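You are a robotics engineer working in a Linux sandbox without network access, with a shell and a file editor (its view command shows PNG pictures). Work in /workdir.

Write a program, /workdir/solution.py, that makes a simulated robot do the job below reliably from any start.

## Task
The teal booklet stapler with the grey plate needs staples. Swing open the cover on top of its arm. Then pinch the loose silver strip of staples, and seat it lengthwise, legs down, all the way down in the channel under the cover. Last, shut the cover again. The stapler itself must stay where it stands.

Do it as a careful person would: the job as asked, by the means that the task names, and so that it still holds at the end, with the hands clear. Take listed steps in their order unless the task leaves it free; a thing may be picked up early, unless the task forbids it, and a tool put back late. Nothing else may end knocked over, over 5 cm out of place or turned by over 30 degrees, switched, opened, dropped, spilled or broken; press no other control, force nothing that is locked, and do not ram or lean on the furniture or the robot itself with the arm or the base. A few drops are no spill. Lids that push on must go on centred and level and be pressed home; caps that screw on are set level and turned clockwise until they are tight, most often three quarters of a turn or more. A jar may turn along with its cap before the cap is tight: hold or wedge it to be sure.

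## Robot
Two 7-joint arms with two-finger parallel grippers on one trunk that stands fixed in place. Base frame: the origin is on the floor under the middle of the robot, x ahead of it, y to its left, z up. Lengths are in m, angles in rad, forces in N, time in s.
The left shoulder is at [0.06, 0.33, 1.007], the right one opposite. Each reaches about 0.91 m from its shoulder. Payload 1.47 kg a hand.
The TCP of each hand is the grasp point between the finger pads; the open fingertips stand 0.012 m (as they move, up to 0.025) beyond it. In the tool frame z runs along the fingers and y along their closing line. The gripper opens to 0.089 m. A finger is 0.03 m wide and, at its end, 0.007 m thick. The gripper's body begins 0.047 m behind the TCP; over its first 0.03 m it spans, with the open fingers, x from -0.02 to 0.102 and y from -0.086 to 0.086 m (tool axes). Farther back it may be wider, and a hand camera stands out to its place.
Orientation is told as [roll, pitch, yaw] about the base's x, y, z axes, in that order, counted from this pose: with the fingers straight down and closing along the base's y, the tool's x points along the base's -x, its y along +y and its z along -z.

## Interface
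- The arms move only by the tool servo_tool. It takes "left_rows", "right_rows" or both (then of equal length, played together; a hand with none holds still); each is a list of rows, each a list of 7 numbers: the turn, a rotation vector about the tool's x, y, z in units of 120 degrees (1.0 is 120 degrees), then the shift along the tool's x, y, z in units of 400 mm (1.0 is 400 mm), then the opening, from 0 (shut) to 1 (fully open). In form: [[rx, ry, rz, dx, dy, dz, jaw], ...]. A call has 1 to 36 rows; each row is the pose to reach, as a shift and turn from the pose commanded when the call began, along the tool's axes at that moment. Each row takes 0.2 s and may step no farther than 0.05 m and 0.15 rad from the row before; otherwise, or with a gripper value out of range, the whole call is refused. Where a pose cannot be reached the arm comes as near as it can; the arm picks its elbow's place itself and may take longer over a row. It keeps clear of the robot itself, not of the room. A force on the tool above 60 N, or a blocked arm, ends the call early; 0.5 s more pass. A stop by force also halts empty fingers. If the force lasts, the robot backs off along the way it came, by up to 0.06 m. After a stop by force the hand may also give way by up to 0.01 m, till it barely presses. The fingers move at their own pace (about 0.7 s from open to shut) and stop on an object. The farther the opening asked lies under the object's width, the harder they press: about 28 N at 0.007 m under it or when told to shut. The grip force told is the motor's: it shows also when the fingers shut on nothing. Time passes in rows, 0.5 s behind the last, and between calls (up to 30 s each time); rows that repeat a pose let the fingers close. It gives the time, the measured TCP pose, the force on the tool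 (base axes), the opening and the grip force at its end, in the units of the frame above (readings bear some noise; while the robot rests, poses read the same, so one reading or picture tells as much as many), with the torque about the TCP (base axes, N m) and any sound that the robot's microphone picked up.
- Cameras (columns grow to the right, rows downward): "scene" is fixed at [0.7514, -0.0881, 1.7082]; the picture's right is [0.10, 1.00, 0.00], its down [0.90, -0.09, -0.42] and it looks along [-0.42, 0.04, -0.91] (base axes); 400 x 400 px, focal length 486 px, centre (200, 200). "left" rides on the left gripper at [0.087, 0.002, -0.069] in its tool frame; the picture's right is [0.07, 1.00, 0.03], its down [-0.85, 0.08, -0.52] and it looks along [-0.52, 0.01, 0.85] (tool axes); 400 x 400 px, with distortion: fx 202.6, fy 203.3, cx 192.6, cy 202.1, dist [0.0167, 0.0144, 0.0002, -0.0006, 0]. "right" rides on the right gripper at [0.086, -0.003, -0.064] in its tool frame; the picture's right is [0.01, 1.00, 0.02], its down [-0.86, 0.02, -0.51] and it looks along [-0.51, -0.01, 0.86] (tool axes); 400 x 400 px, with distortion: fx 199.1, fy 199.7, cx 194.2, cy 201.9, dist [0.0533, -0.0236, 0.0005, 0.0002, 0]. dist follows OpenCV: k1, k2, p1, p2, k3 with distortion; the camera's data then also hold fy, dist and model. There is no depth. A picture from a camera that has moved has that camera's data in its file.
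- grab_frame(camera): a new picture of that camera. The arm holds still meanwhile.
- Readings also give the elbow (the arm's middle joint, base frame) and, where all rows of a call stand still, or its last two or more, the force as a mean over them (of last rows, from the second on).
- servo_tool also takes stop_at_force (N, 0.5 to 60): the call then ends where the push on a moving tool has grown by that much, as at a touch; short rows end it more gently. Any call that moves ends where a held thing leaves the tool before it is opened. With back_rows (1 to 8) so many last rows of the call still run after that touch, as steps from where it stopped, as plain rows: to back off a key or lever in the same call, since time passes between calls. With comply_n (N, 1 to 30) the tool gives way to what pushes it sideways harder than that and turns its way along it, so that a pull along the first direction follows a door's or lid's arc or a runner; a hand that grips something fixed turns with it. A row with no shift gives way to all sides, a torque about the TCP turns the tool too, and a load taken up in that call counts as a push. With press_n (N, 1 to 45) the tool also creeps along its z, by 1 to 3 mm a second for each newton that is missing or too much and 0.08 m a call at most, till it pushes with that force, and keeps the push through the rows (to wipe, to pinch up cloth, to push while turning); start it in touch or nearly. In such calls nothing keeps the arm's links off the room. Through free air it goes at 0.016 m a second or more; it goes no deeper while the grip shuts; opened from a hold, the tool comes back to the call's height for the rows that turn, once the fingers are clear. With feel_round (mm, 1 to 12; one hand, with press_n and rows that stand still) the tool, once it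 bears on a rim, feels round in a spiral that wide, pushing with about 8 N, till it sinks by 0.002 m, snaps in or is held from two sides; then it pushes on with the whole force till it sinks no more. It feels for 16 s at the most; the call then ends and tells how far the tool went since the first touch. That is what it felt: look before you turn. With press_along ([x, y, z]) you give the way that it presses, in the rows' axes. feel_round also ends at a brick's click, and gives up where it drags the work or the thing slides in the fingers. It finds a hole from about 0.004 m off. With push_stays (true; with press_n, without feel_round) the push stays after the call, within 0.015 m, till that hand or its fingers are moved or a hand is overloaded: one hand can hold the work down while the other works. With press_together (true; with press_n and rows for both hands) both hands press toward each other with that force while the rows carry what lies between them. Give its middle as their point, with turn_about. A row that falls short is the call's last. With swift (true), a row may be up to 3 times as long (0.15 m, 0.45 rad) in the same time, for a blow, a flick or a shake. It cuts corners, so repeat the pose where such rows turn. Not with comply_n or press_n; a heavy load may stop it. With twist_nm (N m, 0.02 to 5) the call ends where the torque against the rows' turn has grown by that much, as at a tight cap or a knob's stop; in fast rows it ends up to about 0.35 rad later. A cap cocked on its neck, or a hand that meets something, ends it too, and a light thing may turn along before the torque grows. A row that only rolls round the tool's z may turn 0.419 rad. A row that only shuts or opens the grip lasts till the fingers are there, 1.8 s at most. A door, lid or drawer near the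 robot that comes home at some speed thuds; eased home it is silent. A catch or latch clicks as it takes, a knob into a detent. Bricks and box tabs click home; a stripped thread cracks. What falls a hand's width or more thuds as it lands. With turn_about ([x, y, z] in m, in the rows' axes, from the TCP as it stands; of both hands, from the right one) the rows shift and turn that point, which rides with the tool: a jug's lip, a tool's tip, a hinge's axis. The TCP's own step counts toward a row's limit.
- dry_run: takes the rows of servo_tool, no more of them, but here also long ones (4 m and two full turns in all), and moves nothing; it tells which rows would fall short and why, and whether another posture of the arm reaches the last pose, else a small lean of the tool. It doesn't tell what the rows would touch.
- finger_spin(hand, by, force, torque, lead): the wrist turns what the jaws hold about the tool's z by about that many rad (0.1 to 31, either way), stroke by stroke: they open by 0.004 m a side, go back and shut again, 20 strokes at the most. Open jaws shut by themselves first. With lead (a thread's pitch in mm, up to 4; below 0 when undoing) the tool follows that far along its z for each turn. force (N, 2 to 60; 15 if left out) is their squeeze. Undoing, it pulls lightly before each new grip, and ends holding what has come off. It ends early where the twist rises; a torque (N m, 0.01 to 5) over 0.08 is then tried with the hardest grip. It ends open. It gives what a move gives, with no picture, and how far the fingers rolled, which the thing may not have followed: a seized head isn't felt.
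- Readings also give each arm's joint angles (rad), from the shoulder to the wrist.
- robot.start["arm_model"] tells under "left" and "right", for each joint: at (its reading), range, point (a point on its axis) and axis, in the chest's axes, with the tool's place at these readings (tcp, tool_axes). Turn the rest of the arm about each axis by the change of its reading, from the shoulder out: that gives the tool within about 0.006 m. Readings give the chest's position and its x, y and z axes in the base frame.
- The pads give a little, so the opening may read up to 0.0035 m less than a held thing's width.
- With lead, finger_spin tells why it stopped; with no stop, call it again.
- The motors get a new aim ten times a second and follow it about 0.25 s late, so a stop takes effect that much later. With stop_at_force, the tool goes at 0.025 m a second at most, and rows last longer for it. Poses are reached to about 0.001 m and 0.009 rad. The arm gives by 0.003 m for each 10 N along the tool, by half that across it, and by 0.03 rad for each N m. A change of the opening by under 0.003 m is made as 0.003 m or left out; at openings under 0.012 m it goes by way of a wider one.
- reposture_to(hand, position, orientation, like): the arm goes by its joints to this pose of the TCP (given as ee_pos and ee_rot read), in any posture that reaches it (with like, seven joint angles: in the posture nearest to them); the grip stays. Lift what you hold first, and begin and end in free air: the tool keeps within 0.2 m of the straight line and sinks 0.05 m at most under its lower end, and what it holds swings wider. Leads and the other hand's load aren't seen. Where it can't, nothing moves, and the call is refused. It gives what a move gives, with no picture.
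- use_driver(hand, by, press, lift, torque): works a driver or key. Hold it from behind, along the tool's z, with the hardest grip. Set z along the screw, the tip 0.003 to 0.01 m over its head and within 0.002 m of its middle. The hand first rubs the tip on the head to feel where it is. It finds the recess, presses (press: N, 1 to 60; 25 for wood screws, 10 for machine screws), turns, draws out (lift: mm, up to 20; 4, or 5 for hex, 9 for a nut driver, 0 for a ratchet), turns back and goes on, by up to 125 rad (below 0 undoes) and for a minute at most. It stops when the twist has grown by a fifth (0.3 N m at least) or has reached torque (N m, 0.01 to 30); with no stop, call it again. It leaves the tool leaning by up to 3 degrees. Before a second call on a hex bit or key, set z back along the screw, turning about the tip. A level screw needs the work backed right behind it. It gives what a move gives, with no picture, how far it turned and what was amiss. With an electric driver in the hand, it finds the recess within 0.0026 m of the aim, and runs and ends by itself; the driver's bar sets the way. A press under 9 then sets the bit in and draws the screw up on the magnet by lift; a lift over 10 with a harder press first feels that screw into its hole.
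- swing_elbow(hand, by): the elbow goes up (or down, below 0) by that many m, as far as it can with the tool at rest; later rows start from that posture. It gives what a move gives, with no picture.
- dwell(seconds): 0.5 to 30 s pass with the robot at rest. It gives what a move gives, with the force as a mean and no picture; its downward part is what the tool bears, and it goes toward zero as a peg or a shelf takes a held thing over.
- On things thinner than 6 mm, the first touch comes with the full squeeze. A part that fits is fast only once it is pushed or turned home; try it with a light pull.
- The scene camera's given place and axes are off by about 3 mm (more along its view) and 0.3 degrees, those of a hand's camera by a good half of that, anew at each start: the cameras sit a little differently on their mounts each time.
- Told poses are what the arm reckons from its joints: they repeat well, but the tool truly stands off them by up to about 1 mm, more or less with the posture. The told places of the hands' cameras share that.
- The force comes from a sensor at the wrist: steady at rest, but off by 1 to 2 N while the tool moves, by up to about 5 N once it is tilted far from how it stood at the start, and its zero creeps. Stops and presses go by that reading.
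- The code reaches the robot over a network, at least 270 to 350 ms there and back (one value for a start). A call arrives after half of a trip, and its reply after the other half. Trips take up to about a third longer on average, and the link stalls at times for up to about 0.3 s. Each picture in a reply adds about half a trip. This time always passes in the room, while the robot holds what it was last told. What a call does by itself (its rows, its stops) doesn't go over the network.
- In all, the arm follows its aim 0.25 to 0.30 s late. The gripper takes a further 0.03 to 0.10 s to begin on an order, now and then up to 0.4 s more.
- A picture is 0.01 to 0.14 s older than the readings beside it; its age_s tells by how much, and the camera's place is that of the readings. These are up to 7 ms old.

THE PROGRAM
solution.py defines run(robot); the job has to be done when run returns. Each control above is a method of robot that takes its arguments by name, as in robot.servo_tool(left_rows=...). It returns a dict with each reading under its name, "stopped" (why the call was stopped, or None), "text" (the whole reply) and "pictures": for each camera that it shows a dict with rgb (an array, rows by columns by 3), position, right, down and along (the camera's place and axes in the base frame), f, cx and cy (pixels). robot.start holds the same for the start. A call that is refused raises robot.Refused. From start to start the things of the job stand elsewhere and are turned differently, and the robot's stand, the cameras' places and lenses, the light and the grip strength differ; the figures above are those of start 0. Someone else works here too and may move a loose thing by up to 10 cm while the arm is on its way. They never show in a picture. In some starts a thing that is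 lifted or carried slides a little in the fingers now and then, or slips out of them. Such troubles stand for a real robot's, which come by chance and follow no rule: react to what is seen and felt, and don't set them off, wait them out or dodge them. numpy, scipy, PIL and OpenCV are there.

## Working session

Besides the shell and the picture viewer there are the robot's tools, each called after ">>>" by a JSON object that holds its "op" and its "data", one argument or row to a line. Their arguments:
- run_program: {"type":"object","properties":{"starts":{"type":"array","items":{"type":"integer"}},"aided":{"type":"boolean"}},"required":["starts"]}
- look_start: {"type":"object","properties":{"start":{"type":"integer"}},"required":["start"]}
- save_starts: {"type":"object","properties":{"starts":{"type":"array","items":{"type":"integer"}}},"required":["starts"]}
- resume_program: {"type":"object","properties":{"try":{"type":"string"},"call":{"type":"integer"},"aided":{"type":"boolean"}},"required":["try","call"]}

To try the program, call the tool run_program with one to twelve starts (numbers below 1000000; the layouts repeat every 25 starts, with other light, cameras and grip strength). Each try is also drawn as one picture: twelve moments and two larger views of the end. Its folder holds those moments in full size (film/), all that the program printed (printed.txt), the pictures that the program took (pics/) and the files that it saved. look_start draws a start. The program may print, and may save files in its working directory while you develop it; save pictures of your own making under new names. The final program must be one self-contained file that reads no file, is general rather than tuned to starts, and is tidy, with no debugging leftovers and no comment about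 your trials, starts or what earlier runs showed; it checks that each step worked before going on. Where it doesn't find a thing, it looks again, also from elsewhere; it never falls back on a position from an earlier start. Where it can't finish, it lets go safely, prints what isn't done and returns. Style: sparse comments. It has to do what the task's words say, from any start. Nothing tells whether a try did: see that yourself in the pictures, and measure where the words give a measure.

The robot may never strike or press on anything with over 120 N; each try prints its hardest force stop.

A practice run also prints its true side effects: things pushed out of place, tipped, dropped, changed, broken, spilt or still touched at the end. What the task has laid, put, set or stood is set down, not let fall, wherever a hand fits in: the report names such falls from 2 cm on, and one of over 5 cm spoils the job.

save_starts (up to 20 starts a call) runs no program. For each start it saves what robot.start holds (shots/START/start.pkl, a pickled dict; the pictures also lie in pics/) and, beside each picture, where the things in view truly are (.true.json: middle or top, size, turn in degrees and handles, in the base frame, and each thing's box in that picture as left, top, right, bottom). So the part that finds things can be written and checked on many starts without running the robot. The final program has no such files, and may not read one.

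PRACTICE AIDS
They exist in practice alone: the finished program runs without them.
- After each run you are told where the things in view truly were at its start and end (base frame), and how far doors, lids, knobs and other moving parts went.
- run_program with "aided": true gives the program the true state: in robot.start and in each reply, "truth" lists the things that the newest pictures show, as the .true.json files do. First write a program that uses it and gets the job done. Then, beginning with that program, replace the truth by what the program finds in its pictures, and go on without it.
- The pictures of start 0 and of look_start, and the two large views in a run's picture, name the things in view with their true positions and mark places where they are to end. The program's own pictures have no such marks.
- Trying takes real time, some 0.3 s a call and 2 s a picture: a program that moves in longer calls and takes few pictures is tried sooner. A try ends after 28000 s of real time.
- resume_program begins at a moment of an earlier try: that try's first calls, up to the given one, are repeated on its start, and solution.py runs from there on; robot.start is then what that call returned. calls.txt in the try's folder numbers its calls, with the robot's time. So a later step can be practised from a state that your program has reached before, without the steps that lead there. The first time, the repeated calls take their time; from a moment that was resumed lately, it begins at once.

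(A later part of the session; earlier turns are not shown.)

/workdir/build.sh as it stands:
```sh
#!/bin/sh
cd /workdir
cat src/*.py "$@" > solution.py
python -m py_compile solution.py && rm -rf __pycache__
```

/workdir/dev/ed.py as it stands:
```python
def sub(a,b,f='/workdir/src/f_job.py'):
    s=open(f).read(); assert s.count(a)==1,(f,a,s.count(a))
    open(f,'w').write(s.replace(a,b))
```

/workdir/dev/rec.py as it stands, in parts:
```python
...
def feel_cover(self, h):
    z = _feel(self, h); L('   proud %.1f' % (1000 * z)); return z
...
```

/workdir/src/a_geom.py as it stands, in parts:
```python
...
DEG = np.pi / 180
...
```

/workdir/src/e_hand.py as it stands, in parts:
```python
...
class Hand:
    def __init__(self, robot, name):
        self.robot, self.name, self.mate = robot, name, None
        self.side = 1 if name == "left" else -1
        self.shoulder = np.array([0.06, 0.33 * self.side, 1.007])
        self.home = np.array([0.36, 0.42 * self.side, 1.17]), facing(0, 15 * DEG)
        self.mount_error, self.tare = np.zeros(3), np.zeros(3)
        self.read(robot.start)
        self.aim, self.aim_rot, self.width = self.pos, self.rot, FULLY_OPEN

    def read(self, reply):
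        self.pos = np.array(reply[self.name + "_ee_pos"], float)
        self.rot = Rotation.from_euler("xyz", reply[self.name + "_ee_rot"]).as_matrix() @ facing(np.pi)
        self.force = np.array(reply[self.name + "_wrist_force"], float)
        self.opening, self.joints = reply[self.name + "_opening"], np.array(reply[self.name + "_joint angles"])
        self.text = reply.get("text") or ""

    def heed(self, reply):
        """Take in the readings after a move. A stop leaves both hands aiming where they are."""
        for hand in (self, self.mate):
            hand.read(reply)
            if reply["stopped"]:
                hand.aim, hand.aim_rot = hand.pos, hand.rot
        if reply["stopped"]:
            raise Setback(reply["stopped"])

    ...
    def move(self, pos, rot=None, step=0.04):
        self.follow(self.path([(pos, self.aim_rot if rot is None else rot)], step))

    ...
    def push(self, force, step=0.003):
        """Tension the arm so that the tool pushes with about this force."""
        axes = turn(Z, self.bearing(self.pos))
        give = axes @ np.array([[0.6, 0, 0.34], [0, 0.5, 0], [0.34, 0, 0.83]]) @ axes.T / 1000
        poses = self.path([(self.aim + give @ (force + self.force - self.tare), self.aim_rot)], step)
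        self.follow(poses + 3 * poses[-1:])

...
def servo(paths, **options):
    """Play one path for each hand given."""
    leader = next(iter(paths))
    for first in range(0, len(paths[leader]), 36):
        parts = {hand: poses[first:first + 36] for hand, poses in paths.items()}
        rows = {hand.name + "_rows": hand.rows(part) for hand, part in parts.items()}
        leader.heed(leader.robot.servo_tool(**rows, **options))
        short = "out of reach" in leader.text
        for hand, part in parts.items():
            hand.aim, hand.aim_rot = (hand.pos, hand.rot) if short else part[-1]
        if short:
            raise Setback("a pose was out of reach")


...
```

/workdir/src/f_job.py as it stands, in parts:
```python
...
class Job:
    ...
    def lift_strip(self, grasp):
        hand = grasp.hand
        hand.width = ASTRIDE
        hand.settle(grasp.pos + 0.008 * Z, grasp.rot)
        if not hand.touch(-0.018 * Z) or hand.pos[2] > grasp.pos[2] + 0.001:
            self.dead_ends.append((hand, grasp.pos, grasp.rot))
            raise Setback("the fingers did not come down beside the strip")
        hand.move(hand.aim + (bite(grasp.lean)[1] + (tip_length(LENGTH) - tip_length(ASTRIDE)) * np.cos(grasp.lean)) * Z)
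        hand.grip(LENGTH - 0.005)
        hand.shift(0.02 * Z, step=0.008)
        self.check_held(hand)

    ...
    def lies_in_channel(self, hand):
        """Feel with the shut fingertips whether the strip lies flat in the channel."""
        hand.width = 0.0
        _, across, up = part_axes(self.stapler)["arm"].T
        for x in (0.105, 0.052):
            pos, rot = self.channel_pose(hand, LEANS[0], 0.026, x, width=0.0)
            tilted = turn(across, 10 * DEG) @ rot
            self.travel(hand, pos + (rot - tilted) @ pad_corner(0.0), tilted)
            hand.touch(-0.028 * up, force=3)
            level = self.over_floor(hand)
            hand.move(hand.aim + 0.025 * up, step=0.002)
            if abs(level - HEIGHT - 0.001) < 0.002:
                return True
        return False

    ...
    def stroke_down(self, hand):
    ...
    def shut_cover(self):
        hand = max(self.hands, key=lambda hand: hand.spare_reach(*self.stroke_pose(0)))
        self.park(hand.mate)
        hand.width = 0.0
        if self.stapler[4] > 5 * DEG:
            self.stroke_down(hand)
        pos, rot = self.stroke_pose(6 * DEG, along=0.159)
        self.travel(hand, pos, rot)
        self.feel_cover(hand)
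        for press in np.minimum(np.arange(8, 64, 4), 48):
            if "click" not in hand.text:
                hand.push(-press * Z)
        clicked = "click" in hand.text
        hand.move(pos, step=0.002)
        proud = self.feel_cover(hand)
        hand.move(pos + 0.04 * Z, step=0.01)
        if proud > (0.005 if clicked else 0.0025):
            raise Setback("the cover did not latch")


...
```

```bash
cd /workdir && cat src/a_geom.py src/b_stapler.py
```

```text
"""Load the teal booklet stapler: open its cover, seat the strip of staples, shut the cover."""
import collections
import contextlib
import copy
import itertools

import cv2
import numpy as np
from scipy import ndimage, optimize, spatial
from scipy.spatial.transform import Rotation

X, Y, Z = np.eye(3)
DEG = np.pi / 180


# ---------------------------------------------------------------- geometry and pictures

def turn(axis, angle):
    return Rotation.from_rotvec(np.multiply(axis, angle)).as_matrix()


def wrap(angle, period=2 * np.pi):
    return (angle + period / 2) % period - period / 2


def unit(v):
    return v / np.maximum(np.linalg.norm(v, axis=-1, keepdims=True), 1e-12)


def corners(low, high):
    return np.array(list(itertools.product(*zip(low, high))), float)


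def tip_length(opening):
    """How far the fingertips stand beyond the TCP."""
    return np.interp(opening, [0.025, 0.045, 0.06, 0.072, 0.089], [0.0255, 0.0242, 0.0216, 0.0186, 0.0125])


def sample(image, uv):
    """Bilinear lookup, zero outside the picture."""
    flat = uv.reshape(-1, 2).astype(np.float32)
    count = len(flat)
    padded = np.pad(flat, ((0, 1024 - count % 1024), (0, 0))).reshape(-1, 1024, 2)
    values = cv2.remap(image, padded, None, cv2.INTER_LINEAR)
    return values.reshape(-1, *image.shape[2:])[:count].reshape(*uv.shape[:-1], *image.shape[2:])


def chroma(rgb):
    logs = np.log(rgb + 6.0)
    return logs - logs.mean(-1, keepdims=True)


class View:
    """A picture of a hand's camera, with the fingers masked out."""

    def __init__(self, picture, hand):
        self.hand = hand.name
        self.rgb = np.asarray(picture["rgb"], np.float32)
        self.tcp, self.tool, self.opening = hand.pos, hand.rot, hand.opening
        self.origin = np.array(picture["position"], float) + hand.rot @ hand.mount_error
        u, _, v = np.linalg.svd([picture["right"], picture["down"], picture["along"]])
        self.axes = u @ v
        self.focal = np.array([picture["f"], picture.get("fy", picture["f"])])
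        self.centre = np.array([picture["cx"], picture["cy"]])
        self.dist = picture.get("dist", np.zeros(5))
        self.clear = self._clear_of_hand()

    def _clear_of_hand(self):
        hidden = np.ones(self.rgb.shape[:2], np.uint8)
        hidden[1:-1, 1:-1] = 0
        gap, tip = self.opening / 2, tip_length(self.opening)
        pad = corners((-0.015, gap, tip - 0.04), (0.015, gap + 0.007, tip))
        knuckle = corners((-0.011, gap + 0.003, tip - 0.055), (0.011, gap + 0.015, tip - 0.014))
        link = np.vstack([corners((-0.018, gap, tip - 0.06), (0.018, gap + 0.021, tip - 0.044)),
                          corners((-0.018, 0.012, -0.085), (0.018, 0.06, -0.06))])
        body = corners((0.02, 0.0, -0.07), (0.038, 0.06, -0.052))
        for part, side in itertools.product((pad, knuckle, link, body), (1, -1)):
            uv = self.project(self.tcp + (part * [1, side, 1]) @ self.tool.T, limit=np.inf)
            cv2.fillConvexPoly(hidden, cv2.convexHull(np.round(uv).astype(np.int32)), 1)
        return 1.0 - cv2.dilate(hidden, np.ones((9, 9))).astype(np.float32)

    def project(self, points, limit=2.4):
        local = (points - self.origin) @ self.axes.T
        xy = local[..., :2] / np.maximum(local[..., 2:], 1e-3)
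        x, y = xy[..., 0], xy[..., 1]
        outside = x * x + y * y > limit
        r2 = np.minimum(x * x + y * y, 2.4)
        k1, k2, p1, p2, k3 = self.dist
        gain = 1 + r2 * (k1 + r2 * (k2 + r2 * k3))
        bent = np.stack([x * gain + 2 * p1 * x * y + p2 * (r2 + 2 * x * x),
                         y * gain + 2 * p2 * x * y + p1 * (r2 + 2 * y * y)], -1)
        return np.where(outside[..., None], -999.0, bent * self.focal + self.centre)

    def colours(self, points):
        """The colours at these points, and which of the points are in sight."""
        uv = self.project(points)
        return sample(self.rgb, uv), sample(self.clear, uv) > 0.99


class Grid:
    """A level raster in the base frame."""

    def __init__(self, low, high, step):
        self.low, self.step = np.array(low, float), step
        self.xy = np.stack(np.meshgrid(*(np.arange(a, b, step) for a, b in zip(low, high)), indexing="ij"), -1)

    def at(self, z):
        return np.dstack([self.xy, np.full(self.xy.shape[:2], z)])

    def lookup(self, raster, points):
        return sample(raster.astype(np.float32), ((points[..., :2] - self.low) / self.step)[..., ::-1])


def masked_median(values, seen):
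    """Median over the first axis, counting only what is seen."""
    ordered = np.sort(np.where(seen, values, np.inf), axis=0)
    count = np.broadcast_to(seen, values.shape).sum(0)
    middle = np.stack([np.maximum(count - 1, 0) // 2, count // 2])
    return np.where(count > 0, np.take_along_axis(ordered, middle, 0).mean(0), 0.0)


def patch_kernel(patches, yaw, step):
    """A filter that averages over weighted rectangles (x0, x1, y0, y1, weight) turned by yaw."""
    reach = max(np.hypot(max(-p[0], p[1]), max(-p[2], p[3])) for p in patches)
    ticks = np.arange(-int(reach / step) - 1, int(reach / step) + 2) * step
    x, y = np.moveaxis(np.stack(np.meshgrid(ticks, ticks, indexing="ij"), -1) @ turn(Z, yaw)[:2, :2], -1, 0)
    kernel = np.zeros(x.shape, np.float32)
    for x0, x1, y0, y1, weight in patches:
        inside = np.clip(np.minimum.reduce([x - x0, x1 - x, y - y0, y1 - y]) / step + 0.5, 0, 1)
        kernel += weight * inside / inside.sum()
    return kernel


# ---------------------------------------------------------------- the stapler

# Its frame has the origin on the cover's hinge and x toward the plate. The arm slopes up from there.
SLOPE = 11 * DEG
FOOT, PLATE_TOP, RIM, FLOOR = -0.048, -0.0375, -0.0072, -0.017
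PLATE = (0.0875, 0.2475, -0.08, 0.08)
# Parts: what carries it, colour, low corner, high corner, radius of its edges.
PARTS = [
    ("base", "grey", (0.0875, -0.08, -0.0418), (0.2475, 0.08, PLATE_TOP), 0.001),
    ("base", "teal", (0.1106, -0.08, PLATE_TOP), (0.115, 0.08, -0.0313), 0.001),
    ("base", "teal", (-0.0125, -0.0222, -0.046), (0.0875, 0.0222, -0.038), 0.002),
    ("base", "teal", (-0.0097, 0.0176, -0.045), (0.0314, 0.0218, 0.0135), 0.001),
    ("base", "teal", (-0.0097, -0.0218, -0.045), (0.0314, -0.0176, 0.0135), 0.001),
    ("arm", "steel", (0.0, -0.012, -0.02), (0.145, 0.012, RIM), 0.001),
    ("cover", "teal", (0.0, -0.0155, -0.004), (0.155, 0.0155, 0.0065), 0.004),
]
ARM, COVER = 5, 6
# For each colour: the backgrounds that it stands out from, and the mix of red, green and blue that shows it.
CONTRASTS = {"teal": (["room", "grey"], [-1, 0.7, 0.3]), "grey": (["room"], [0, 0.1, 0.3]), "steel": ([], None)}


def part_axes(pose):
    """A pose is the hinge's x, y, z, the heading and the cover's angle."""
    base = turn(Z, pose[3])
    return {"base": base, "arm": base @ turn(Y, -SLOPE), "cover": base @ turn(Y, -SLOPE - pose[4])}


def over_stapler(pose, xy, margin=0.0):
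    """Which points lie over the plate, and which over the base or the arm."""
    x, y = np.moveaxis((xy - pose[:2]) @ turn(Z, pose[3])[:2, :2], -1, 0)
    plate = (x > PLATE[0] - margin) & (x < PLATE[1] + margin) & (abs(y) < PLATE[3] + margin)
    return plate, (x > -0.013 - margin) & (x < 0.155 + margin) & (abs(y) < 0.022 + margin)


def floor_level(pose, xy):
    """How high over the table the plate, its guide or the base stands at these points."""
    local = (xy - pose[:2]) @ turn(Z, pose[3])[:2, :2]
    return np.max([np.all((local > low[:2]) & (local < high[:2]), -1) * (high[2] - FOOT)
                   for carrier, _, low, high, _ in PARTS if carrier == "base"], 0)


def stapler_distance(pose, points):
    local = {carrier: (points - pose[:3]) @ axes for carrier, axes in part_axes(pose).items()}
    return np.min([np.linalg.norm(local[carrier] - np.clip(local[carrier], low, high), axis=-1)
                   for carrier, _, low, high, _ in PARTS], 0)


def first_hit(pose, eye, points):
    """The index of the part that each ray meets first, or -1."""
    axes, depths = part_axes(pose), []
    for carrier, _, low, high, _ in PARTS:
        start, ray = (eye - pose[:3]) @ axes[carrier], unit(points - eye) @ axes[carrier] + 1e-12
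        a, b = (low - start) / ray, (high - start) / ray
        enter, leave = np.minimum(a, b).max(-1), np.maximum(a, b).min(-1)
        depths.append(np.where((enter < leave) & (enter > 0), enter, np.inf))
    return np.where(np.isfinite(np.min(depths, 0)), np.argmin(depths, 0), -1)


def outline(pose, eye, index):
    """Points on a part's outline, with the edge's direction and its outward normal, in the carrier's axes."""
    carrier, _, low, high, radius = PARTS[index]
    low, high = np.add(low, radius), np.subtract(high, radius)
    eye = (eye - pose[:3]) @ part_axes(pose)[carrier]
    rows = [np.zeros((0, 3, 3))]
    for k, a, b in itertools.product(range(3), (-1, 1), (-1, 1)):
        i, j = (k + 1) % 3, (k + 2) % 3
        ticks = np.arange(low[k] + 0.004, high[k] - 0.003, 0.003)
        points = np.zeros((len(ticks), 3))
        points[:, k], points[:, i], points[:, j] = ticks, (high if a > 0 else low)[i], (high if b > 0 else low)[j]
        if len(ticks):
            normal = unit(np.cross(np.eye(3)[k], points[0] - eye))
            normal *= np.sign(a * normal[i] + b * normal[j])
            if a * normal[i] > 0 and b * normal[j] > 0:
                rows.append(np.stack(np.broadcast_arrays(points + radius * normal, np.eye(3)[k], normal), 1))
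    return np.concatenate(rows)


def find_edges(view, points, along, outward, weights, reach):
    """Look across each edge for the steepest fall of a colour mix: pixel found, normal, strength."""
    uv = view.project(points)
    tangent = unit(view.project(points + 1e-4 * along) - uv)
    normal = tangent[:, ::-1] * [1, -1]
    normal *= np.sign(np.sum(normal * (view.project(points + 1e-4 * outward) - uv), 1))[:, None]
    offsets = np.arange(-reach - 2, reach + 2.1, 0.5)
    line = uv[:, None] + offsets[:, None] * normal[:, None]
    rgb = np.mean([sample(view.rgb, line + s * tangent[:, None]) for s in (-1.2, 0, 1.2)], 0)
    fall = -ndimage.gaussian_filter1d(rgb @ weights, 1.5, axis=1, order=1, mode="nearest") * 2
    best = np.argmax((fall * (1 - 0.5 * (offsets / reach) ** 2))[:, 4:-4], 1) + 4
    before, peak, after = (fall[np.arange(len(uv)), best + s] for s in (-1, 0, 1))
    shift = offsets[best] + 0.25 * (after - before) / np.maximum(2 * peak - before - after, 1e-6)
    good = (sample(view.clear, line).min(1) > 0.99) & (peak >= before) & (peak >= after)
    return uv + np.clip(shift, -reach, reach)[:, None] * normal, normal, np.where(good, peak, 0.0)


def match_outline(view, pose, reach):
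    """Pair the visible outline of each part with edges in the picture."""
    axes, matches = part_axes(pose), []
    colours = np.array([part[1] for part in PARTS] + ["room"])
    for index, (carrier, colour, _, _, radius) in enumerate(PARTS):
        local = outline(pose, view.origin, index)
        points, along, outward = np.moveaxis(local @ axes[carrier].T, 1, 0)
        points = points + pose[:3]
        pixel = np.linalg.norm(points - view.origin, axis=1, keepdims=True) / view.focal[0]
        backgrounds, weights = CONTRASTS[colour]
        keep = (first_hit(pose, view.origin, points - 0.0012 * outward) == index) & view.colours(points)[1]
        for gap in (0.3, 1.5, 3.0):
            beyond = points + (0.42 * radius + gap * pixel) * outward
            keep &= np.isin(colours[first_hit(pose, view.origin, beyond)], backgrounds)
        if keep.any():
            found = find_edges(view, points[keep], along[keep], outward[keep], weights, reach)
            matches.append((view, index, local[keep, 0], *found))
    return matches


def edge_errors(pose, matches):
    axes = part_axes(pose)
    return np.concatenate([np.sum((view.project(pose[:3] + local @ axes[PARTS[index][0]].T) - uv) * normal, 1)
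                           for view, index, local, uv, normal, _ in matches])


def fit_stapler(views, guess, slack, reaches=(7, 5, 3, 2.5)):
    """Fit the model's outline to the pictures. Returns the pose and the share of the outline that agrees."""
    pose, agreement = np.array(guess, float), 0.0
    for reach in reaches:
        matches = [match for view in views for match in match_outline(view, pose, reach)]
        if not matches:
            return pose, 0.0
        trust = np.clip(np.concatenate([match[-1] for match in matches]) / 6 - 0.3, 0, 1)
        for width in np.array([1.0, 0.5, 0.3, 0.2, 0.2]) * reach:
            errors = edge_errors(pose, matches)
            slopes = np.stack([edge_errors(pose + step, matches) - errors for step in 1e-5 * np.eye(5)], 1) / 1e-5
            weighted = slopes.T * (trust * (abs(errors) < 50) / (1 + (errors / width) ** 2) ** 2) / 10
            prior = np.diag(1 / np.square(slack))
            pose -= np.linalg.solve(weighted @ slopes + prior, weighted @ errors + prior @ (pose - guess))
        agreement = np.mean((trust > 0) & (abs(edge_errors(pose, matches)) < 1.5))
    return pose, agreement


def tealness(rgb):
    red, green, blue = np.moveaxis(chroma(rgb), -1, 0)
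    return np.clip(np.minimum.reduce([green - red, blue - red + 0.1, green - blue + 0.3]) / 0.15, 0, 1)


def cover_angle(views, pose):
    """The angle at which the cover lies over the most teal."""
    spots = np.array(list(itertools.product(np.linspace(0.05, 0.152, 18), (-0.012, 0, 0.012), (-0.004, 0.004))))
    angles, scores = np.arange(0, 102) * DEG, []
    for angle in angles:
        points = pose[:3] + spots @ part_axes([*pose[:4], angle])["cover"].T
        values = np.concatenate([tealness(rgb[seen]) for rgb, seen in (view.colours(points) for view in views)])
        scores.append((values.sum() + 10) / (len(values) + 20))
    return angles[np.argmax(ndimage.gaussian_filter1d(scores, 1.0, mode="nearest"))]


def mount_offset(views):
    """How far the camera sits from its told place (tool axes), judged by where it sees its own finger pads."""
    view = copy.copy(views[0])
    view.rgb, view.clear = np.mean([v.rgb for v in views], 0), np.ones_like(view.clear)
    gap, tip = view.opening / 2, tip_length(view.opening)
    edges = [((-0.01, gap, tip - 0.0015), (0.01, gap, tip - 0.0015), (0, -1, 1)),
             ((-0.0145, gap, tip - 0.022), (-0.0145, gap, tip - 0.005), (-1, -1, 0)),
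             ((0.015, gap + 0.0075, tip - 0.009), (0.015, gap + 0.0075, tip - 0.003), (1, 1, 0)),
             ((0.0145, gap + 0.0035, tip - 0.001), (0.0145, gap + 0.0055, tip - 0.001), (1, 0, 1))]
    local = np.array([np.array([point, unit(np.subtract(end, start)), outward]) * [1, side, 1]
                      for start, end, outward in edges for side in (1, -1) for point in np.linspace(start, end, 8)])
    points, along, outward = np.moveaxis(local @ view.tool.T, 1, 0)
    uv, normal, strength = find_edges(view, view.tcp + points, along, outward, [-0.3, -0.4, -0.3], 8)

    def errors(offset):
        miss = np.sum((view.project(view.tcp + points - view.tool @ offset) - uv) * normal, 1)
        return np.r_[miss * np.clip(strength / 8, 0, 1), offset / 0.002]

    return optimize.least_squares(errors, np.zeros(3), loss="soft_l1", x_scale=0.001).x
```

```bash
cd /workdir && cat src/c_table.py src/d_strip.py; cat dev/rec.py dev/res2.py dev/x19.py dev/sum.py dev/ed.py
```

```text
# ---------------------------------------------------------------- the table and what stands on it

AREA = (0.25, -0.65), (0.95, 0.65)


def top_views(views, points):
    rgb, seen = zip(*(view.colours(points) for view in views))
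    return np.array(rgb), np.array(seen)


def table_height(views):
    """The level at which the pictures agree best."""
    grid = Grid((0.42, -0.3), (0.78, 0.3), 0.004)

    def disagreement(z):
        rgb, seen = top_views(views, grid.at(z))
        logs = np.log(rgb.sum(-1) + 20)
        detail = logs - ndimage.uniform_filter(logs, (1, 7, 7))
        seen = ndimage.minimum_filter(seen, (1, 7, 7))
        seen &= seen.sum(0) > 1
        return np.minimum(abs(detail - (detail * seen).sum(0) / np.maximum(seen.sum(0), 1)), 0.1)[seen].mean()

    rough = min(np.arange(0.70, 0.92, 0.005), key=disagreement)
    return min(rough + np.arange(-0.004, 0.0041, 0.001), key=disagreement)


def stapler_guesses(views, table, count=3):
    """Poses where a pale square has something teal behind it."""
    grid = Grid(*AREA, 0.005)
    rgb, seen = top_views(views, grid.at(table + PLATE_TOP - FOOT))
    top = masked_median(rgb, seen[..., None]).astype(np.float32)
    pale = np.log(top.min(-1) + 10)
    pale = np.clip((pale - np.median(pale[seen.sum(0) > 2])) / 0.4, 0, 1)
    teal = ((tealness(rgb) * seen).sum(0) / np.maximum(seen.sum(0), 1)).astype(np.float32)
    square = [(-0.03, 0.09, -0.075, 0.075, 1), (0.102, 0.12, -0.08, 0.08, -0.2),
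              (-0.06, 0.1, 0.085, 0.1, -0.2), (-0.06, 0.1, -0.1, -0.085, -0.2),
              (-0.085, -0.067, 0.03, 0.08, -0.1), (-0.085, -0.067, -0.08, -0.03, -0.1)]
    bar = [(-0.16, -0.065, -0.02, 0.02, 1), (-0.16, 0.0, 0.05, 0.08, -0.3), (-0.16, 0.0, -0.08, -0.05, -0.3)]
    yaws = np.arange(-180, 180, 4) * DEG
    scores = np.array([cv2.filter2D(pale, -1, patch_kernel(square, yaw, grid.step))
                       + cv2.filter2D(teal, -1, patch_kernel(bar, yaw, grid.step)) for yaw in yaws])
    for _ in range(count):
        k, i, j = np.unravel_index(np.argmax(scores), scores.shape)
        scores[:, np.linalg.norm(grid.xy - grid.xy[i, j], axis=-1) < 0.06] = -1
        yield np.array([*(grid.xy[i, j] - 0.15 * turn(Z, yaws[k])[:2, 0]), table - FOOT, yaws[k], 0.0])


class Table:
    """The table's level, its colour and the plate's in each camera, and how high things stand on it."""

    def __init__(self, views, stapler):
        self.z = stapler[2] + FOOT
        self.wood, self.grey = {}, {}
        around = Grid(stapler[:2] - [0.0, 0.3], stapler[:2] + [0.25, 0.3], 0.005).at(self.z)
        plate = stapler[:3] + Grid((0.13, -0.07), (0.24, 0.07), 0.005).at(PLATE_TOP) @ turn(Z, stapler[3]).T
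        for hand in {view.hand for view in views}:
            for colours, points in ((self.wood, around), (self.grey, plate)):
                rgb, seen = top_views([view for view in views if view.hand == hand], points)
                colours[hand] = np.median(rgb[seen], 0) if seen.any() else np.full(3, 200.0)
        self.grid = Grid(*AREA, 0.01)
        self.heights = self._relief(views)
        raised = (self.heights > 0.025) & ~np.any(over_stapler(stapler, self.grid.xy, 0.035), 0)
        solid = raised[..., None] & (np.arange(-0.005, 0.6, self.grid.step) < self.heights[..., None])
        self.gaps = ndimage.distance_transform_edt(~solid, sampling=self.grid.step)
        rgb, seen = top_views(views, self.grid.at(self.z))
        grey, off = (masked_median(np.array(a), seen) for a in zip(*map(self.greyness, views, rgb)))
        self.wooden = (abs(grey) < 0.5) & (off < 0.4) & seen.any(0) & ~raised

    def distance(self, points):
        """How far the points are from everything on the table but the stapler."""
        cells = (points - [*self.grid.low, self.z]) / self.grid.step
        return ndimage.map_coordinates(self.gaps, cells.T, order=1, mode="nearest")

    def bare(self, point):
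        """The share of bare wood round a point."""
        return self.wooden[np.linalg.norm(self.grid.xy - point[:2], axis=-1) < 0.04].sum() / 50

    def greyness(self, view, rgb):
        """Colour as a step from wood (0) to grey (1), and how far it lies off that line."""
        wood = chroma(self.wood[view.hand])
        span = chroma(self.grey[view.hand]) - wood
        tint = (chroma(rgb) - wood) / np.linalg.norm(span)
        return tint @ unit(span), np.linalg.norm(np.cross(tint, unit(span)), axis=-1)

    def _relief(self, views):
        """Stereo between the pictures; a spot counts where several of them find it raised."""
        plan = Grid(np.subtract(AREA[0], 0.1), np.add(AREA[1], 0.1), 0.005)
        rgb, seen = top_views(views, plan.at(self.z))
        woods = np.array([self.wood[view.hand] for view in views], np.float32)[:, None, None]
        looks = 2 * (chroma(rgb) - chroma(woods)) + np.log((rgb + 20) / (woods + 20))
        looks -= 0.6 * ndimage.uniform_filter(looks * seen[..., None], (1, 9, 9, 1))
        looks = np.concatenate([looks, seen[..., None]], -1).astype(np.float32)
        levels = np.r_[-self.z, -0.65, -0.5, -0.35, -0.2, -0.1, np.arange(0, 0.285, 0.01)]
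        support = np.zeros((len(levels), *self.grid.xy.shape[:2]), int)
        eyes = np.array([view.origin - [*plan.low, self.z] for view in views])

        def mismatch(own, others, level):
            total, weight = 0.0, 1e-6
            for other in others:
                mine, theirs = 1 - level / eyes[[own, other], 2]
                shift = (eyes[own] * (1 - mine) - eyes[other] * (1 - theirs))[1::-1] / plan.step
                moved = cv2.warpAffine(looks[other], np.c_[np.eye(2) * mine, shift] / theirs, seen.shape[:0:-1],
                                       flags=cv2.INTER_LINEAR | cv2.WARP_INVERSE_MAP)
                both = ((moved[..., 3] > 0.99) & seen[own]).astype(np.float32)
                miss = cv2.transform(cv2.absdiff(moved, looks[own]), np.array([[1, 1, 1, 0]]) / 3)
                total, weight = total + np.minimum(miss, 0.4) * both, weight + both
            total, weight = cv2.blur(total, (7, 7)), cv2.blur(weight, (7, 7))
            return np.where(weight > 1.7, total / weight, float(level != 0))

        for own, eye in enumerate(eyes):
            others = np.argsort(np.linalg.norm(eyes - eye, axis=1))[1:6]
            costs = np.array([mismatch(own, others, level) for level in levels])
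            best = costs.argmin(0)
            raised = costs.min(0) < np.minimum(0.75 * costs[levels <= 0].min(0) - 0.012, 0.25)
            raised &= seen[own] & (best < len(levels) - 1)
            xy = eye[:2] + (plan.xy[raised] - plan.low - eye[:2]) * (1 - levels[best[raised], None] / eye[2])
            cells = np.c_[best[raised], (xy + plan.low - self.grid.low) / self.grid.step]
            counts = np.histogramdd(cells, [np.arange(n + 1) - 0.5 for n in support.shape])[0]
            support += ndimage.uniform_filter(counts, 3) * 27 > 4.5
        return ((support > 2) * np.maximum(levels, 0)[:, None, None]).max(0)


# ---------------------------------------------------------------- the strip of staples

LENGTH, WIDTH, HEIGHT = 0.052, 0.013, 0.006
LEGS_DOWN, ON_SIDE, LEGS_UP = "legs down", "on its side", "legs up"
Strip = collections.namedtuple("Strip", "score foot yaw lie", defaults=[0.0, LEGS_DOWN])


def footprint(strip):
    spots = np.array(list(itertools.product(np.linspace(-0.027, 0.027, 19), (-0.007, 0.007))))
    return strip.foot[:2] + spots @ turn(Z, strip.yaw)[:2, :2].T


def best_places(rate, grid, z, count):
    """The places and headings that a function of the heading rates best."""
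    yaws = np.arange(0, 180, 4) * DEG
    best, heading = np.full(grid.xy.shape[:2], -1.0), np.zeros(grid.xy.shape[:2])
    for yaw in yaws:
        score = rate(yaw)
        heading[score > best] = yaw
        best = np.maximum(best, score)
    found = []
    for _ in range(count):
        cell = np.unravel_index(np.argmax(best), best.shape)
        found.append(Strip(best[cell], np.array([*grid.xy[cell], z]), heading[cell]))
        best[np.linalg.norm(grid.xy - grid.xy[cell], axis=-1) < 0.05] = -1
    return found


def patch_means(image, patches, yaw, step):
    image = image.astype(np.float32)
    return np.array([cv2.filter2D(image, -1, patch_kernel([(*patch, 1)], yaw, step)) for patch in patches])


def strips_from_afar(views, table, stapler, count=4):
    """Small grey bars on bare wood, the likeliest first."""
    grid = Grid((0.33, -0.55), (0.88, 0.6), 0.002)
    rgb, seen = top_views(views, grid.at(table.z + HEIGHT))
    grey, off = (masked_median(np.array(a), seen) for a in zip(*map(table.greyness, views, rgb)))
    silver = np.clip(np.minimum(grey, 2.6 - grey) - 2 * np.maximum(off - 0.45, 0), -0.2, 1)
    silver[np.any(over_stapler(stapler, grid.xy, 0.003), 0)] = -1
    strange = np.minimum(np.maximum(grey, off - 0.3), 1.5)
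    a, b = LENGTH / 2, WIDTH / 2
    inner = [(0.002 - a, 0, -0.0045, 0.0045), (0, a - 0.002, -0.0045, 0.0045)]
    outer = [(-a, a, b + 0.002, b + 0.008), (-a, a, -b - 0.008, -b - 0.002),
             (a + 0.002, a + 0.01, -b, b), (-a - 0.01, -a - 0.002, -b, b)]

    def rate(yaw):
        around = patch_means(strange, outer, yaw, grid.step)
        return patch_means(silver, inner, yaw, grid.step).min(0) - 0.5 * around.max(0) - 0.5 * around.mean(0)

    return best_places(rate, grid, table.z, count)


def strip_outline(view, table, stapler, grid, z, size, allowed):
    """The plain patch that is edged all round like the top of the strip, lying at level z."""
    rgb, seen = view.colours(grid.at(z + size[1]))
    looks = np.log(rgb + 12) + 2 * chroma(rgb)
    slopes = np.stack([ndimage.gaussian_filter(looks, (0.9, 0.9, 0), order) for order in ((1, 0, 0), (0, 1, 0))], -1)
    hidden = np.isin(first_hit(stapler, view.origin, grid.at(z + size[1])), [ARM, COVER])
    seen = ndimage.binary_erosion(seen & ~hidden, iterations=3)
    busy = np.where(seen, np.tanh(np.linalg.norm(slopes, axis=(-1, -2)) / 0.1), 0.7)
    grey, off = table.greyness(view, rgb)
    a, b, rim = LENGTH / 2, size[0] / 2, 0.0008
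    core = [(0.004 - a, a - 0.004, -max(b - 0.0035, rim), max(b - 0.0035, rim))]
    sides = [(x0, x1, y - rim, y + rim) for y in (-b, b) for x0, x1 in ((0.001 - a, 0), (0, a - 0.001))]
    ends = [(x - rim, x + rim, 0.001 - b, b - 0.001) for x in (-a, a)]
    beside = [(-a, a, y - 0.002, y + 0.002) for y in (-b - 0.005, b + 0.005)]

    def rate(yaw):
        along, across = np.moveaxis(np.linalg.norm(slopes @ turn(Z, yaw)[:2, :2], axis=-2), -1, 0)
        edges = np.concatenate([patch_means(np.where(seen, np.tanh((p - q) / 0.05), 0.3), patches, yaw, grid.step)
                                for p, q, patches in ((across, along, sides), (along, across, ends))])
        score = 0.5 * edges.min(0) + 0.5 * edges.mean(0) - 0.5 * patch_means(busy, core, yaw, grid.step)[0]
        score -= patch_means(np.clip(np.maximum(off - 0.7, grey - 2.2), 0, 0.5), core, yaw, grid.step)[0]
        if z == table.z:
            inside, *around = patch_means(grey, core + beside, yaw, grid.step)
            score -= np.clip(0.35 - inside + np.min(around, 0), 0, 0.3)
        return np.where(allowed, score, -1)

    return best_places(rate, grid, z, 1)[0]


def top_colours(view, strip, height, spots):
    """The colours at spots (along, across) of the strip's top."""
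    rgb, seen = view.colours(strip.foot + height * Z + spots @ turn(Z, strip.yaw)[:, :2].T)
    return np.log(rgb + 12) + 2 * chroma(rgb), seen


def sharpen(view, strip, size):
    """Shift and turn the outline until the steps of colour across it are greatest."""
    a, b = LENGTH / 2, size[0] / 2
    edges = [((x - 0.005, y), (x + 0.005, y), (0, 1)) for x in (-0.018, -0.006, 0.006, 0.018) for y in (-b, b)]
    edges += [((x, 0.001 - b), (x, b - 0.001), (1, 0)) for x in (-a, a)]
    spots = np.array([[np.linspace(start, end, 12) + np.multiply(across, gap) for start, end, across in edges]
                      for gap in (-0.0006, 0.0006)])

    def moved(change):
        return strip._replace(foot=strip.foot + [change[0], change[1], 0], yaw=strip.yaw + change[2] / a)

    def blur(change):
        looks, seen = top_colours(view, moved(change), size[1], spots)
        steps = ((looks[0] - looks[1]) * seen.all(0)[..., None]).mean(1)
        return -np.sqrt(np.linalg.norm(steps, axis=-1) + 0.02).sum()

    simplex = np.vstack([np.zeros(3), 0.0005 * np.eye(3)])
    return moved(optimize.fmin(blur, simplex[0], initial_simplex=simplex, xtol=2e-5, ftol=1e-3, disp=False))


def hollowness(view, strip):
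    """How plainly a dark line runs just inside both ends, as it does when the legs point up."""
    spots = np.array(list(itertools.product(np.arange(0.019, 0.0261, 0.00025), np.linspace(-0.004, 0.004, 9))))
    depths = []
    for end in (1, -1):
        profile = top_colours(view, strip, HEIGHT, spots * end)[0].reshape(-1, 27).mean(1)
        rims = np.minimum(np.maximum.accumulate(profile), np.maximum.accumulate(profile[::-1])[::-1])
        depths.append(np.max(rims - profile))
    return np.mean(depths)


def strip_from_near(view, table, stapler, centre, radius):
    """The best match within a radius: flat or on its side, on the table or on the plate."""
    grid = Grid(centre[:2] - radius - 0.035, centre[:2] + radius + 0.035, 0.001)
    plate, base = over_stapler(stapler, grid.xy)
    near = (np.linalg.norm(grid.xy - centre[:2], axis=-1) < radius) & ~base
    floors = [(table.z, near & ~plate), (table.z + PLATE_TOP - FOOT, near & plate)]
    sizes = {LEGS_DOWN: (WIDTH, HEIGHT), ON_SIDE: (HEIGHT, WIDTH)}
    found = [strip_outline(view, table, stapler, grid, z, size, allowed)._replace(lie=lie)
             for z, allowed in floors if allowed.any() for lie, size in sizes.items()]
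    strip = max(found + [Strip(-1.0, centre)], key=lambda strip: strip.score)
    return sharpen(view, strip, sizes[strip.lie])


# ================= dev only
import pickle, sys, time, traceback
np.set_printoptions(suppress=True, precision=4, linewidth=200)
_T = {}
_log = None
def L(*a): print(*a, file=_log); _log.flush()
def _true_pose():
    T = _T
    if 'stapler cover' not in T: return None
    c = T['stapler cover']; piv = np.array(c['pivot']); a = np.radians(c['now'])
    if 'yaw0' not in T:
        pts = [np.array(T[k][f]).reshape(-1)[:2] - piv[:2] for k, f in (('stapler arm', 'handles'), ('booklet stapler', 'centre'), ('stapler magazine', 'top')) if k in T]
        if a < 0.6: pts.append(np.array(c['handles'][0][:2]) - piv[:2])
        if not pts: return None
        d = sum(p * np.linalg.norm(p) for p in pts)
    return np.array([*piv, np.arctan2(d[1], d[0]), a])
class Rec:
    def __init__(s, robot): s.r = robot; s.start = robot.start; s.Refused = robot.Refused; s.n = 0; s.t = 0
    def __getattr__(s, k):
        def call(**kw):
            r = getattr(s.r, k)(**kw); s.n += 1
            new = {t['name']: t for t in r.get('truth', [])}; _T.update(new)
            who = '/'.join(f.name for f in traceback.extract_stack() if f.name in Job.__dict__ or f.name in ('touch', 'push', 'grip', 'settle', 'relax', 'unwind'))
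            s.t = r.get('time', s.t); line = '%d t%.1f %s' % (s.n, s.t, who)
            for h in ('left', 'right'):
                if h + '_rows' in kw and k == 'servo_tool':
                    line += ' %s%d p%s f%s op%.4f' % (h[0], len(kw[h + '_rows']), np.round(np.array(r[h + '_ee_pos']) * 1000, 1), np.array(r[h + '_wrist_force']), r[h + '_opening'])
                    line += ' q' + ','.join('%.0f' % a for a in np.degrees(r[h + '_joint angles']))
            if k != 'servo_tool': line += ' ' + k
            if 'hand' in kw: line += ' q' + ','.join('%.0f' % a for a in np.degrees(r[kw['hand'] + '_joint angles']))
            tp = _true_pose()
            if tp is not None:
                if 'stapler cover' in new: line += ' cov%.0f' % _T['stapler cover']['now']
                if 'stapler arm' in new and _T['stapler arm']['now']: line += ' arm%.0f' % _T['stapler arm']['now']
                if 'strip of staples' in new:
                    t = _T['strip of staples']; q = (t['centre'] - tp[:3]) @ part_axes(tp)['arm'] * 1000
                    line += ' strip%s yaw%.0f tilt%.0f' % (('@%s' % np.int32(np.round(q))) if abs(q[1]) < 20 and q[0] < 170 else np.int32(np.array(t['centre']) * 1000), t['yaw'], t['tilt'])
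            line += ''.join(' ## ' + l[:200] for l in r['text'].split('\n') if (k == 'servo_tool' or 'short' in l) and not l.startswith(('time', 'left_', 'right_', 'chest', 'left joints', 'right joints')))
            L(line); s.last = r
            return r
        return call
_look = Hand.look
def look(self):
    v = _look(self)
    pickle.dump(dict(r=self.robot.last, p=self.pos, R=self.rot, op=self.opening, mount=self.mount_error), open('v%03d.pkl' % self.robot.n, 'wb'))
    return v
Hand.look = look
_fit = fit_stapler
def fit_stapler(views, guess, *a, **k):
    p, ag = _fit(views, guess, *a, **k); tp = _true_pose(); K = [1e3, 1e3, 1e3, 57.3, 57.3]
    L('   fit', np.round(p * K, 1), 'd', np.round((p - guess) * K, 1), 'ag %.2f' % ag, '' if tp is None else 'err %s' % np.round((p - tp) * K, 1))
    return p, ag
_near = strip_from_near
def strip_from_near(*a):
    s = _near(*a); L('   near r%.2f' % a[4], '%.2f' % s.score, np.round(s.foot * 1000, 1), round(s.yaw / DEG), *s[3:]); return s
_afar = strips_from_afar
def strips_from_afar(*a):
    S = _afar(*a); L('   afar', [('%.2f' % s.score, np.round(s.foot * 1000).tolist(), round(s.yaw / DEG)) for s in S])
    pickle.dump(dict(table={k: v for k, v in a[1].__dict__.items() if k != 'grid'}, stapler=a[2]), open('table.pkl', 'wb')); return S
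_run = run
def run(robot):
    global _log
    _log = open('log.txt', 'w')
    _run(Rec(robot))
_hollow = hollowness
def hollowness(*a):
    h = _hollow(*a); L('   hollow %.3f' % h); return h
_lift = Job.lift_strip
def lift_strip(self, g):
    L('   grasp', g.hand.name, 'merit %.2f' % g.merit, 'heading', round(wrap(g.heading) / DEG), 'lean', round(g.lean / DEG), 'chan %.2f' % self.channel_ease(g.hand, g.lean)); _lift(self, g)
Job.lift_strip = lift_strip
_of = Job.over_floor
def over_floor(self, h):
    z = _of(self, h); L('   over_floor %.1f' % (1000 * z)); return z
Job.over_floor = over_floor
_feel = Job.feel_cover
def feel_cover(self, h):
    z = _feel(self, h); L('   proud %.1f' % (1000 * z)); return z
Job.feel_cover = feel_cover
_travel = Job.travel
def _tr(self, h, p, r):
    _travel(self, h, p, r)
    L('   arrived', h.name, 'slew %.0f' % (h.slew() / DEG), 'room %.0f' % (1000 * self.room(h, h.pos, h.rot, h.width, [h.slew()])), 'off', np.round(1000 * (h.pos - h.aim), 1))
Job.travel = _tr
_print = print
def print(*a, **k):
    _print(*a, **k)
    if not k: _print('   PRINT', *a, file=_log)


def setup(robot, lw=None, rw=None):
    global _log
    _log = open('log.txt', 'w')
    robot = Rec(robot); job = Job(robot)
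    for h, w in zip(job.hands, (lw, rw)):
        h.width = w if w is not None else 0.008 if 0.012 < h.opening < 0.014 else 0.0 if h.opening < 0.002 else h.opening
    job.low, job.high = sorted(job.hands, key=lambda h: h.pos[2])
    job.low.look(); robot.grab_frame(camera='scene'); job.stapler = _true_pose(); job.stapler[2] -= 0.001
    job.table = type('T', (), dict(z=job.stapler[2] + FOOT, distance=staticmethod(lambda p: np.ones(len(p)))))
    return robot, job
def sx():
    if 'strip of staples' not in _T: return 29
    t = _T['strip of staples']; tp = _true_pose()
    return 'IN' if t['centre'][2] < 0 else int(round(((t['centre'] - tp[:3]) @ part_axes(tp)['arm'])[0] * 1000))
def watch(robot, tag, n=5):
    out = [sx()]
    for k in range(n):
        robot.dry_run(left_rows=[[0, 0, 0, 0, 0, 0, 0.5]]); out.append(sx())
    print(tag, 'cov%.0f' % _T['stapler cover']['now'], 'tilt%d' % _T['strip of staples']['tilt'], *(out if len(set(out)) > 1 else out[:1]), end=' | ')
def away(job):
    for h in sorted(job.hands, key=lambda h: -h.pos[2]):
        h.relax(); h.move(h.aim + [0, 0, 0.08]); h.move(np.array([0.3, 0.6 * h.side, 1.25]), facing(h.side * 90 * DEG, 10 * DEG))
def s3():
    t = _T['strip of staples']; tp = _true_pose(); q = np.round((t['centre'] - tp[:3]) @ part_axes(tp)['arm'] * 1000)
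    return '%d/%d/%d,%d' % (*q, round(wrap(t['yaw'] * DEG - tp[3], np.pi) / DEG))
def play(H, steps, **opt):
    rows = H.rows([s[:2] for s in steps])
    for r, s in zip(rows, steps): r[6] = s[2] / FULLY_OPEN
    reply = H.robot.servo_tool(**{H.name + '_rows': rows}, **opt); H.read(reply); H.aim, H.aim_rot, H.width = steps[-1]
    if reply['stopped']: print('STOP', reply['stopped']); H.aim, H.aim_rot = H.pos, H.rot
def arm(): return _T['stapler arm']['now']
def run(robot):
    robot, job = setup(robot); H = job.low; H.width = 0.047; H.look(); W = H.mate
    ex, ey, n = part_axes(job.stapler)['arm'].T
    H.move(H.aim + 0.002 * n); H.move(H.aim - 0.032 * ex, step=0.005)
    W.width = 0.0
    W.follow(W.path([job.channel_pose(W, 35 * DEG, h, 0.134, width=0.0) for h in (0.25, 0.02)], step=0.03))
    W.settle(*job.channel_pose(W, 35 * DEG, 0.015, 0.134, width=0.0)); W.tare = W.force
    W.touch(-0.02 * n)
    for f in (8, 16, 24, 30, 35, 36, 36): W.push(-f * Z, step=0.001)
    print('dip', arm(), W.force)
    R = turn(ey, arm() * DEG); c = job.stapler[:3]
    H.move(c + R @ (H.aim - c) + 0.002 * n, R @ H.aim_rot, step=0.002); H.tare = H.force; H.move(H.aim - 0.0045 * n, step=0.001); print(s3(), H.force); H.grip(0.062); print(s3())
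    H.move(H.aim + 0.03 * n, step=0.005); H.move(H.aim - 0.05 * H.rot[:, 2]); H.look(); print(s3(), arm(), W.force)
    x0 = sx(); d = unit(W.pos - W.aim)
    for k in range(70):
        W.move(W.aim + 0.0008 * d, step=0.0002)
        print('%.1f/%s/%.0f' % (arm(), sx(), W.force[2]), end=' ')
        if sx() < x0 - 5 or W.force[2] < 1: break
    print(s3())
import sys,re,glob
for d in sorted(glob.glob(f'/workdir/runs/{sys.argv[1]}_*'),key=lambda s:int(s.split('start')[-1])):
    seq=[]
    for l in open(d+'/log.txt'):
        m=re.search(r' strip(@?)\[([^\]]*)\] yaw(\S+) tilt(\d+)',l)
        if not m: continue
        v=list(map(int,m[2].split())); n=l.split()[0]
        if m[1] and v[2]<-11: s='x%d,%d,%d'%tuple(v)+('' if m[4] in('11','10') else 't'+m[4])
        elif v[2]<-1000: s='IN'
        elif int(m[4])>45: s='tilt'+m[4]
        else: continue
        if not seq or seq[-1][1]!=s: seq.append((n,s))
    print(d.split('/')[-1],' '.join(f'{n}:{s}' for n,s in seq))
def sub(a,b,f='/workdir/src/f_job.py'):
    s=open(f).read(); assert s.count(a)==1,(f,a,s.count(a))
    open(f,'w').write(s.replace(a,b))
```

```bash
cd /workdir/dev && python - <<'E'
from ed import sub
sub("hand.pos[2] > grasp.pos[2] + 0.001:","hand.pos[2] > grasp.pos[2] + 0.004:")
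sub("""        hand.width = 0.0
        if self.stapler[4] > 5 * DEG:
            self.stroke_down(hand)""","""        hand.width, hand.clicked = 0.0, False
        if self.stapler[4] > 5 * DEG:
            self.stroke_down(hand)""")
sub("""        self.feel_cover(hand)
        for press in np.minimum(np.arange(8, 64, 4), 48):
            if "click" not in hand.text:
                hand.push(-press * Z)
        clicked = "click" in hand.text
        hand.move(pos, step=0.002)
        proud = self.feel_cover(hand)
        hand.move(pos + 0.04 * Z, step=0.01)
        if proud > (0.005 if clicked else 0.0025):""","""        before = self.feel_cover(hand)
        for press in np.minimum(np.arange(8, 64, 4), 48):
            if before > 0.001 and not hand.clicked:
                hand.push(-press * Z)
        hand.move(pos, step=0.002)
        after = self.feel_cover(hand)
        hand.move(pos + 0.04 * Z, step=0.01)
        if after > (0.005 if hand.clicked else max(0.0015, before - 0.003)):""")
f='/workdir/src/e_hand.py'
sub("self.mount_error, self.tare = np.zeros(3), np.zeros(3)","self.mount_error, self.tare, self.clicked = np.zeros(3), np.zeros(3), False",f)
sub("""        self.text = reply.get("text") or ""\n""","",f)
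sub("""        \"\"\"Take in the readings after a move. A stop leaves both hands aiming where they are.\"\"\"
""","""        \"\"\"Take in the readings after a move. A stop leaves both hands aiming where they are.\"\"\"
        self.clicked |= "click" in reply["text"]
""",f)
sub("""        leader.heed(leader.robot.servo_tool(**rows, **options))
        short = "out of reach" in leader.text
""","""        reply = leader.robot.servo_tool(**rows, **options)
        leader.heed(reply)
        short = "out of reach" in reply["text"]
""",f)
E
cd /workdir; grep -n "\.text" src/*.py; ./build.sh dev/rec.py; ls runs | tail -5
```

```text
096_start24
096_start47
096_start9
097_start10
098_start10
```

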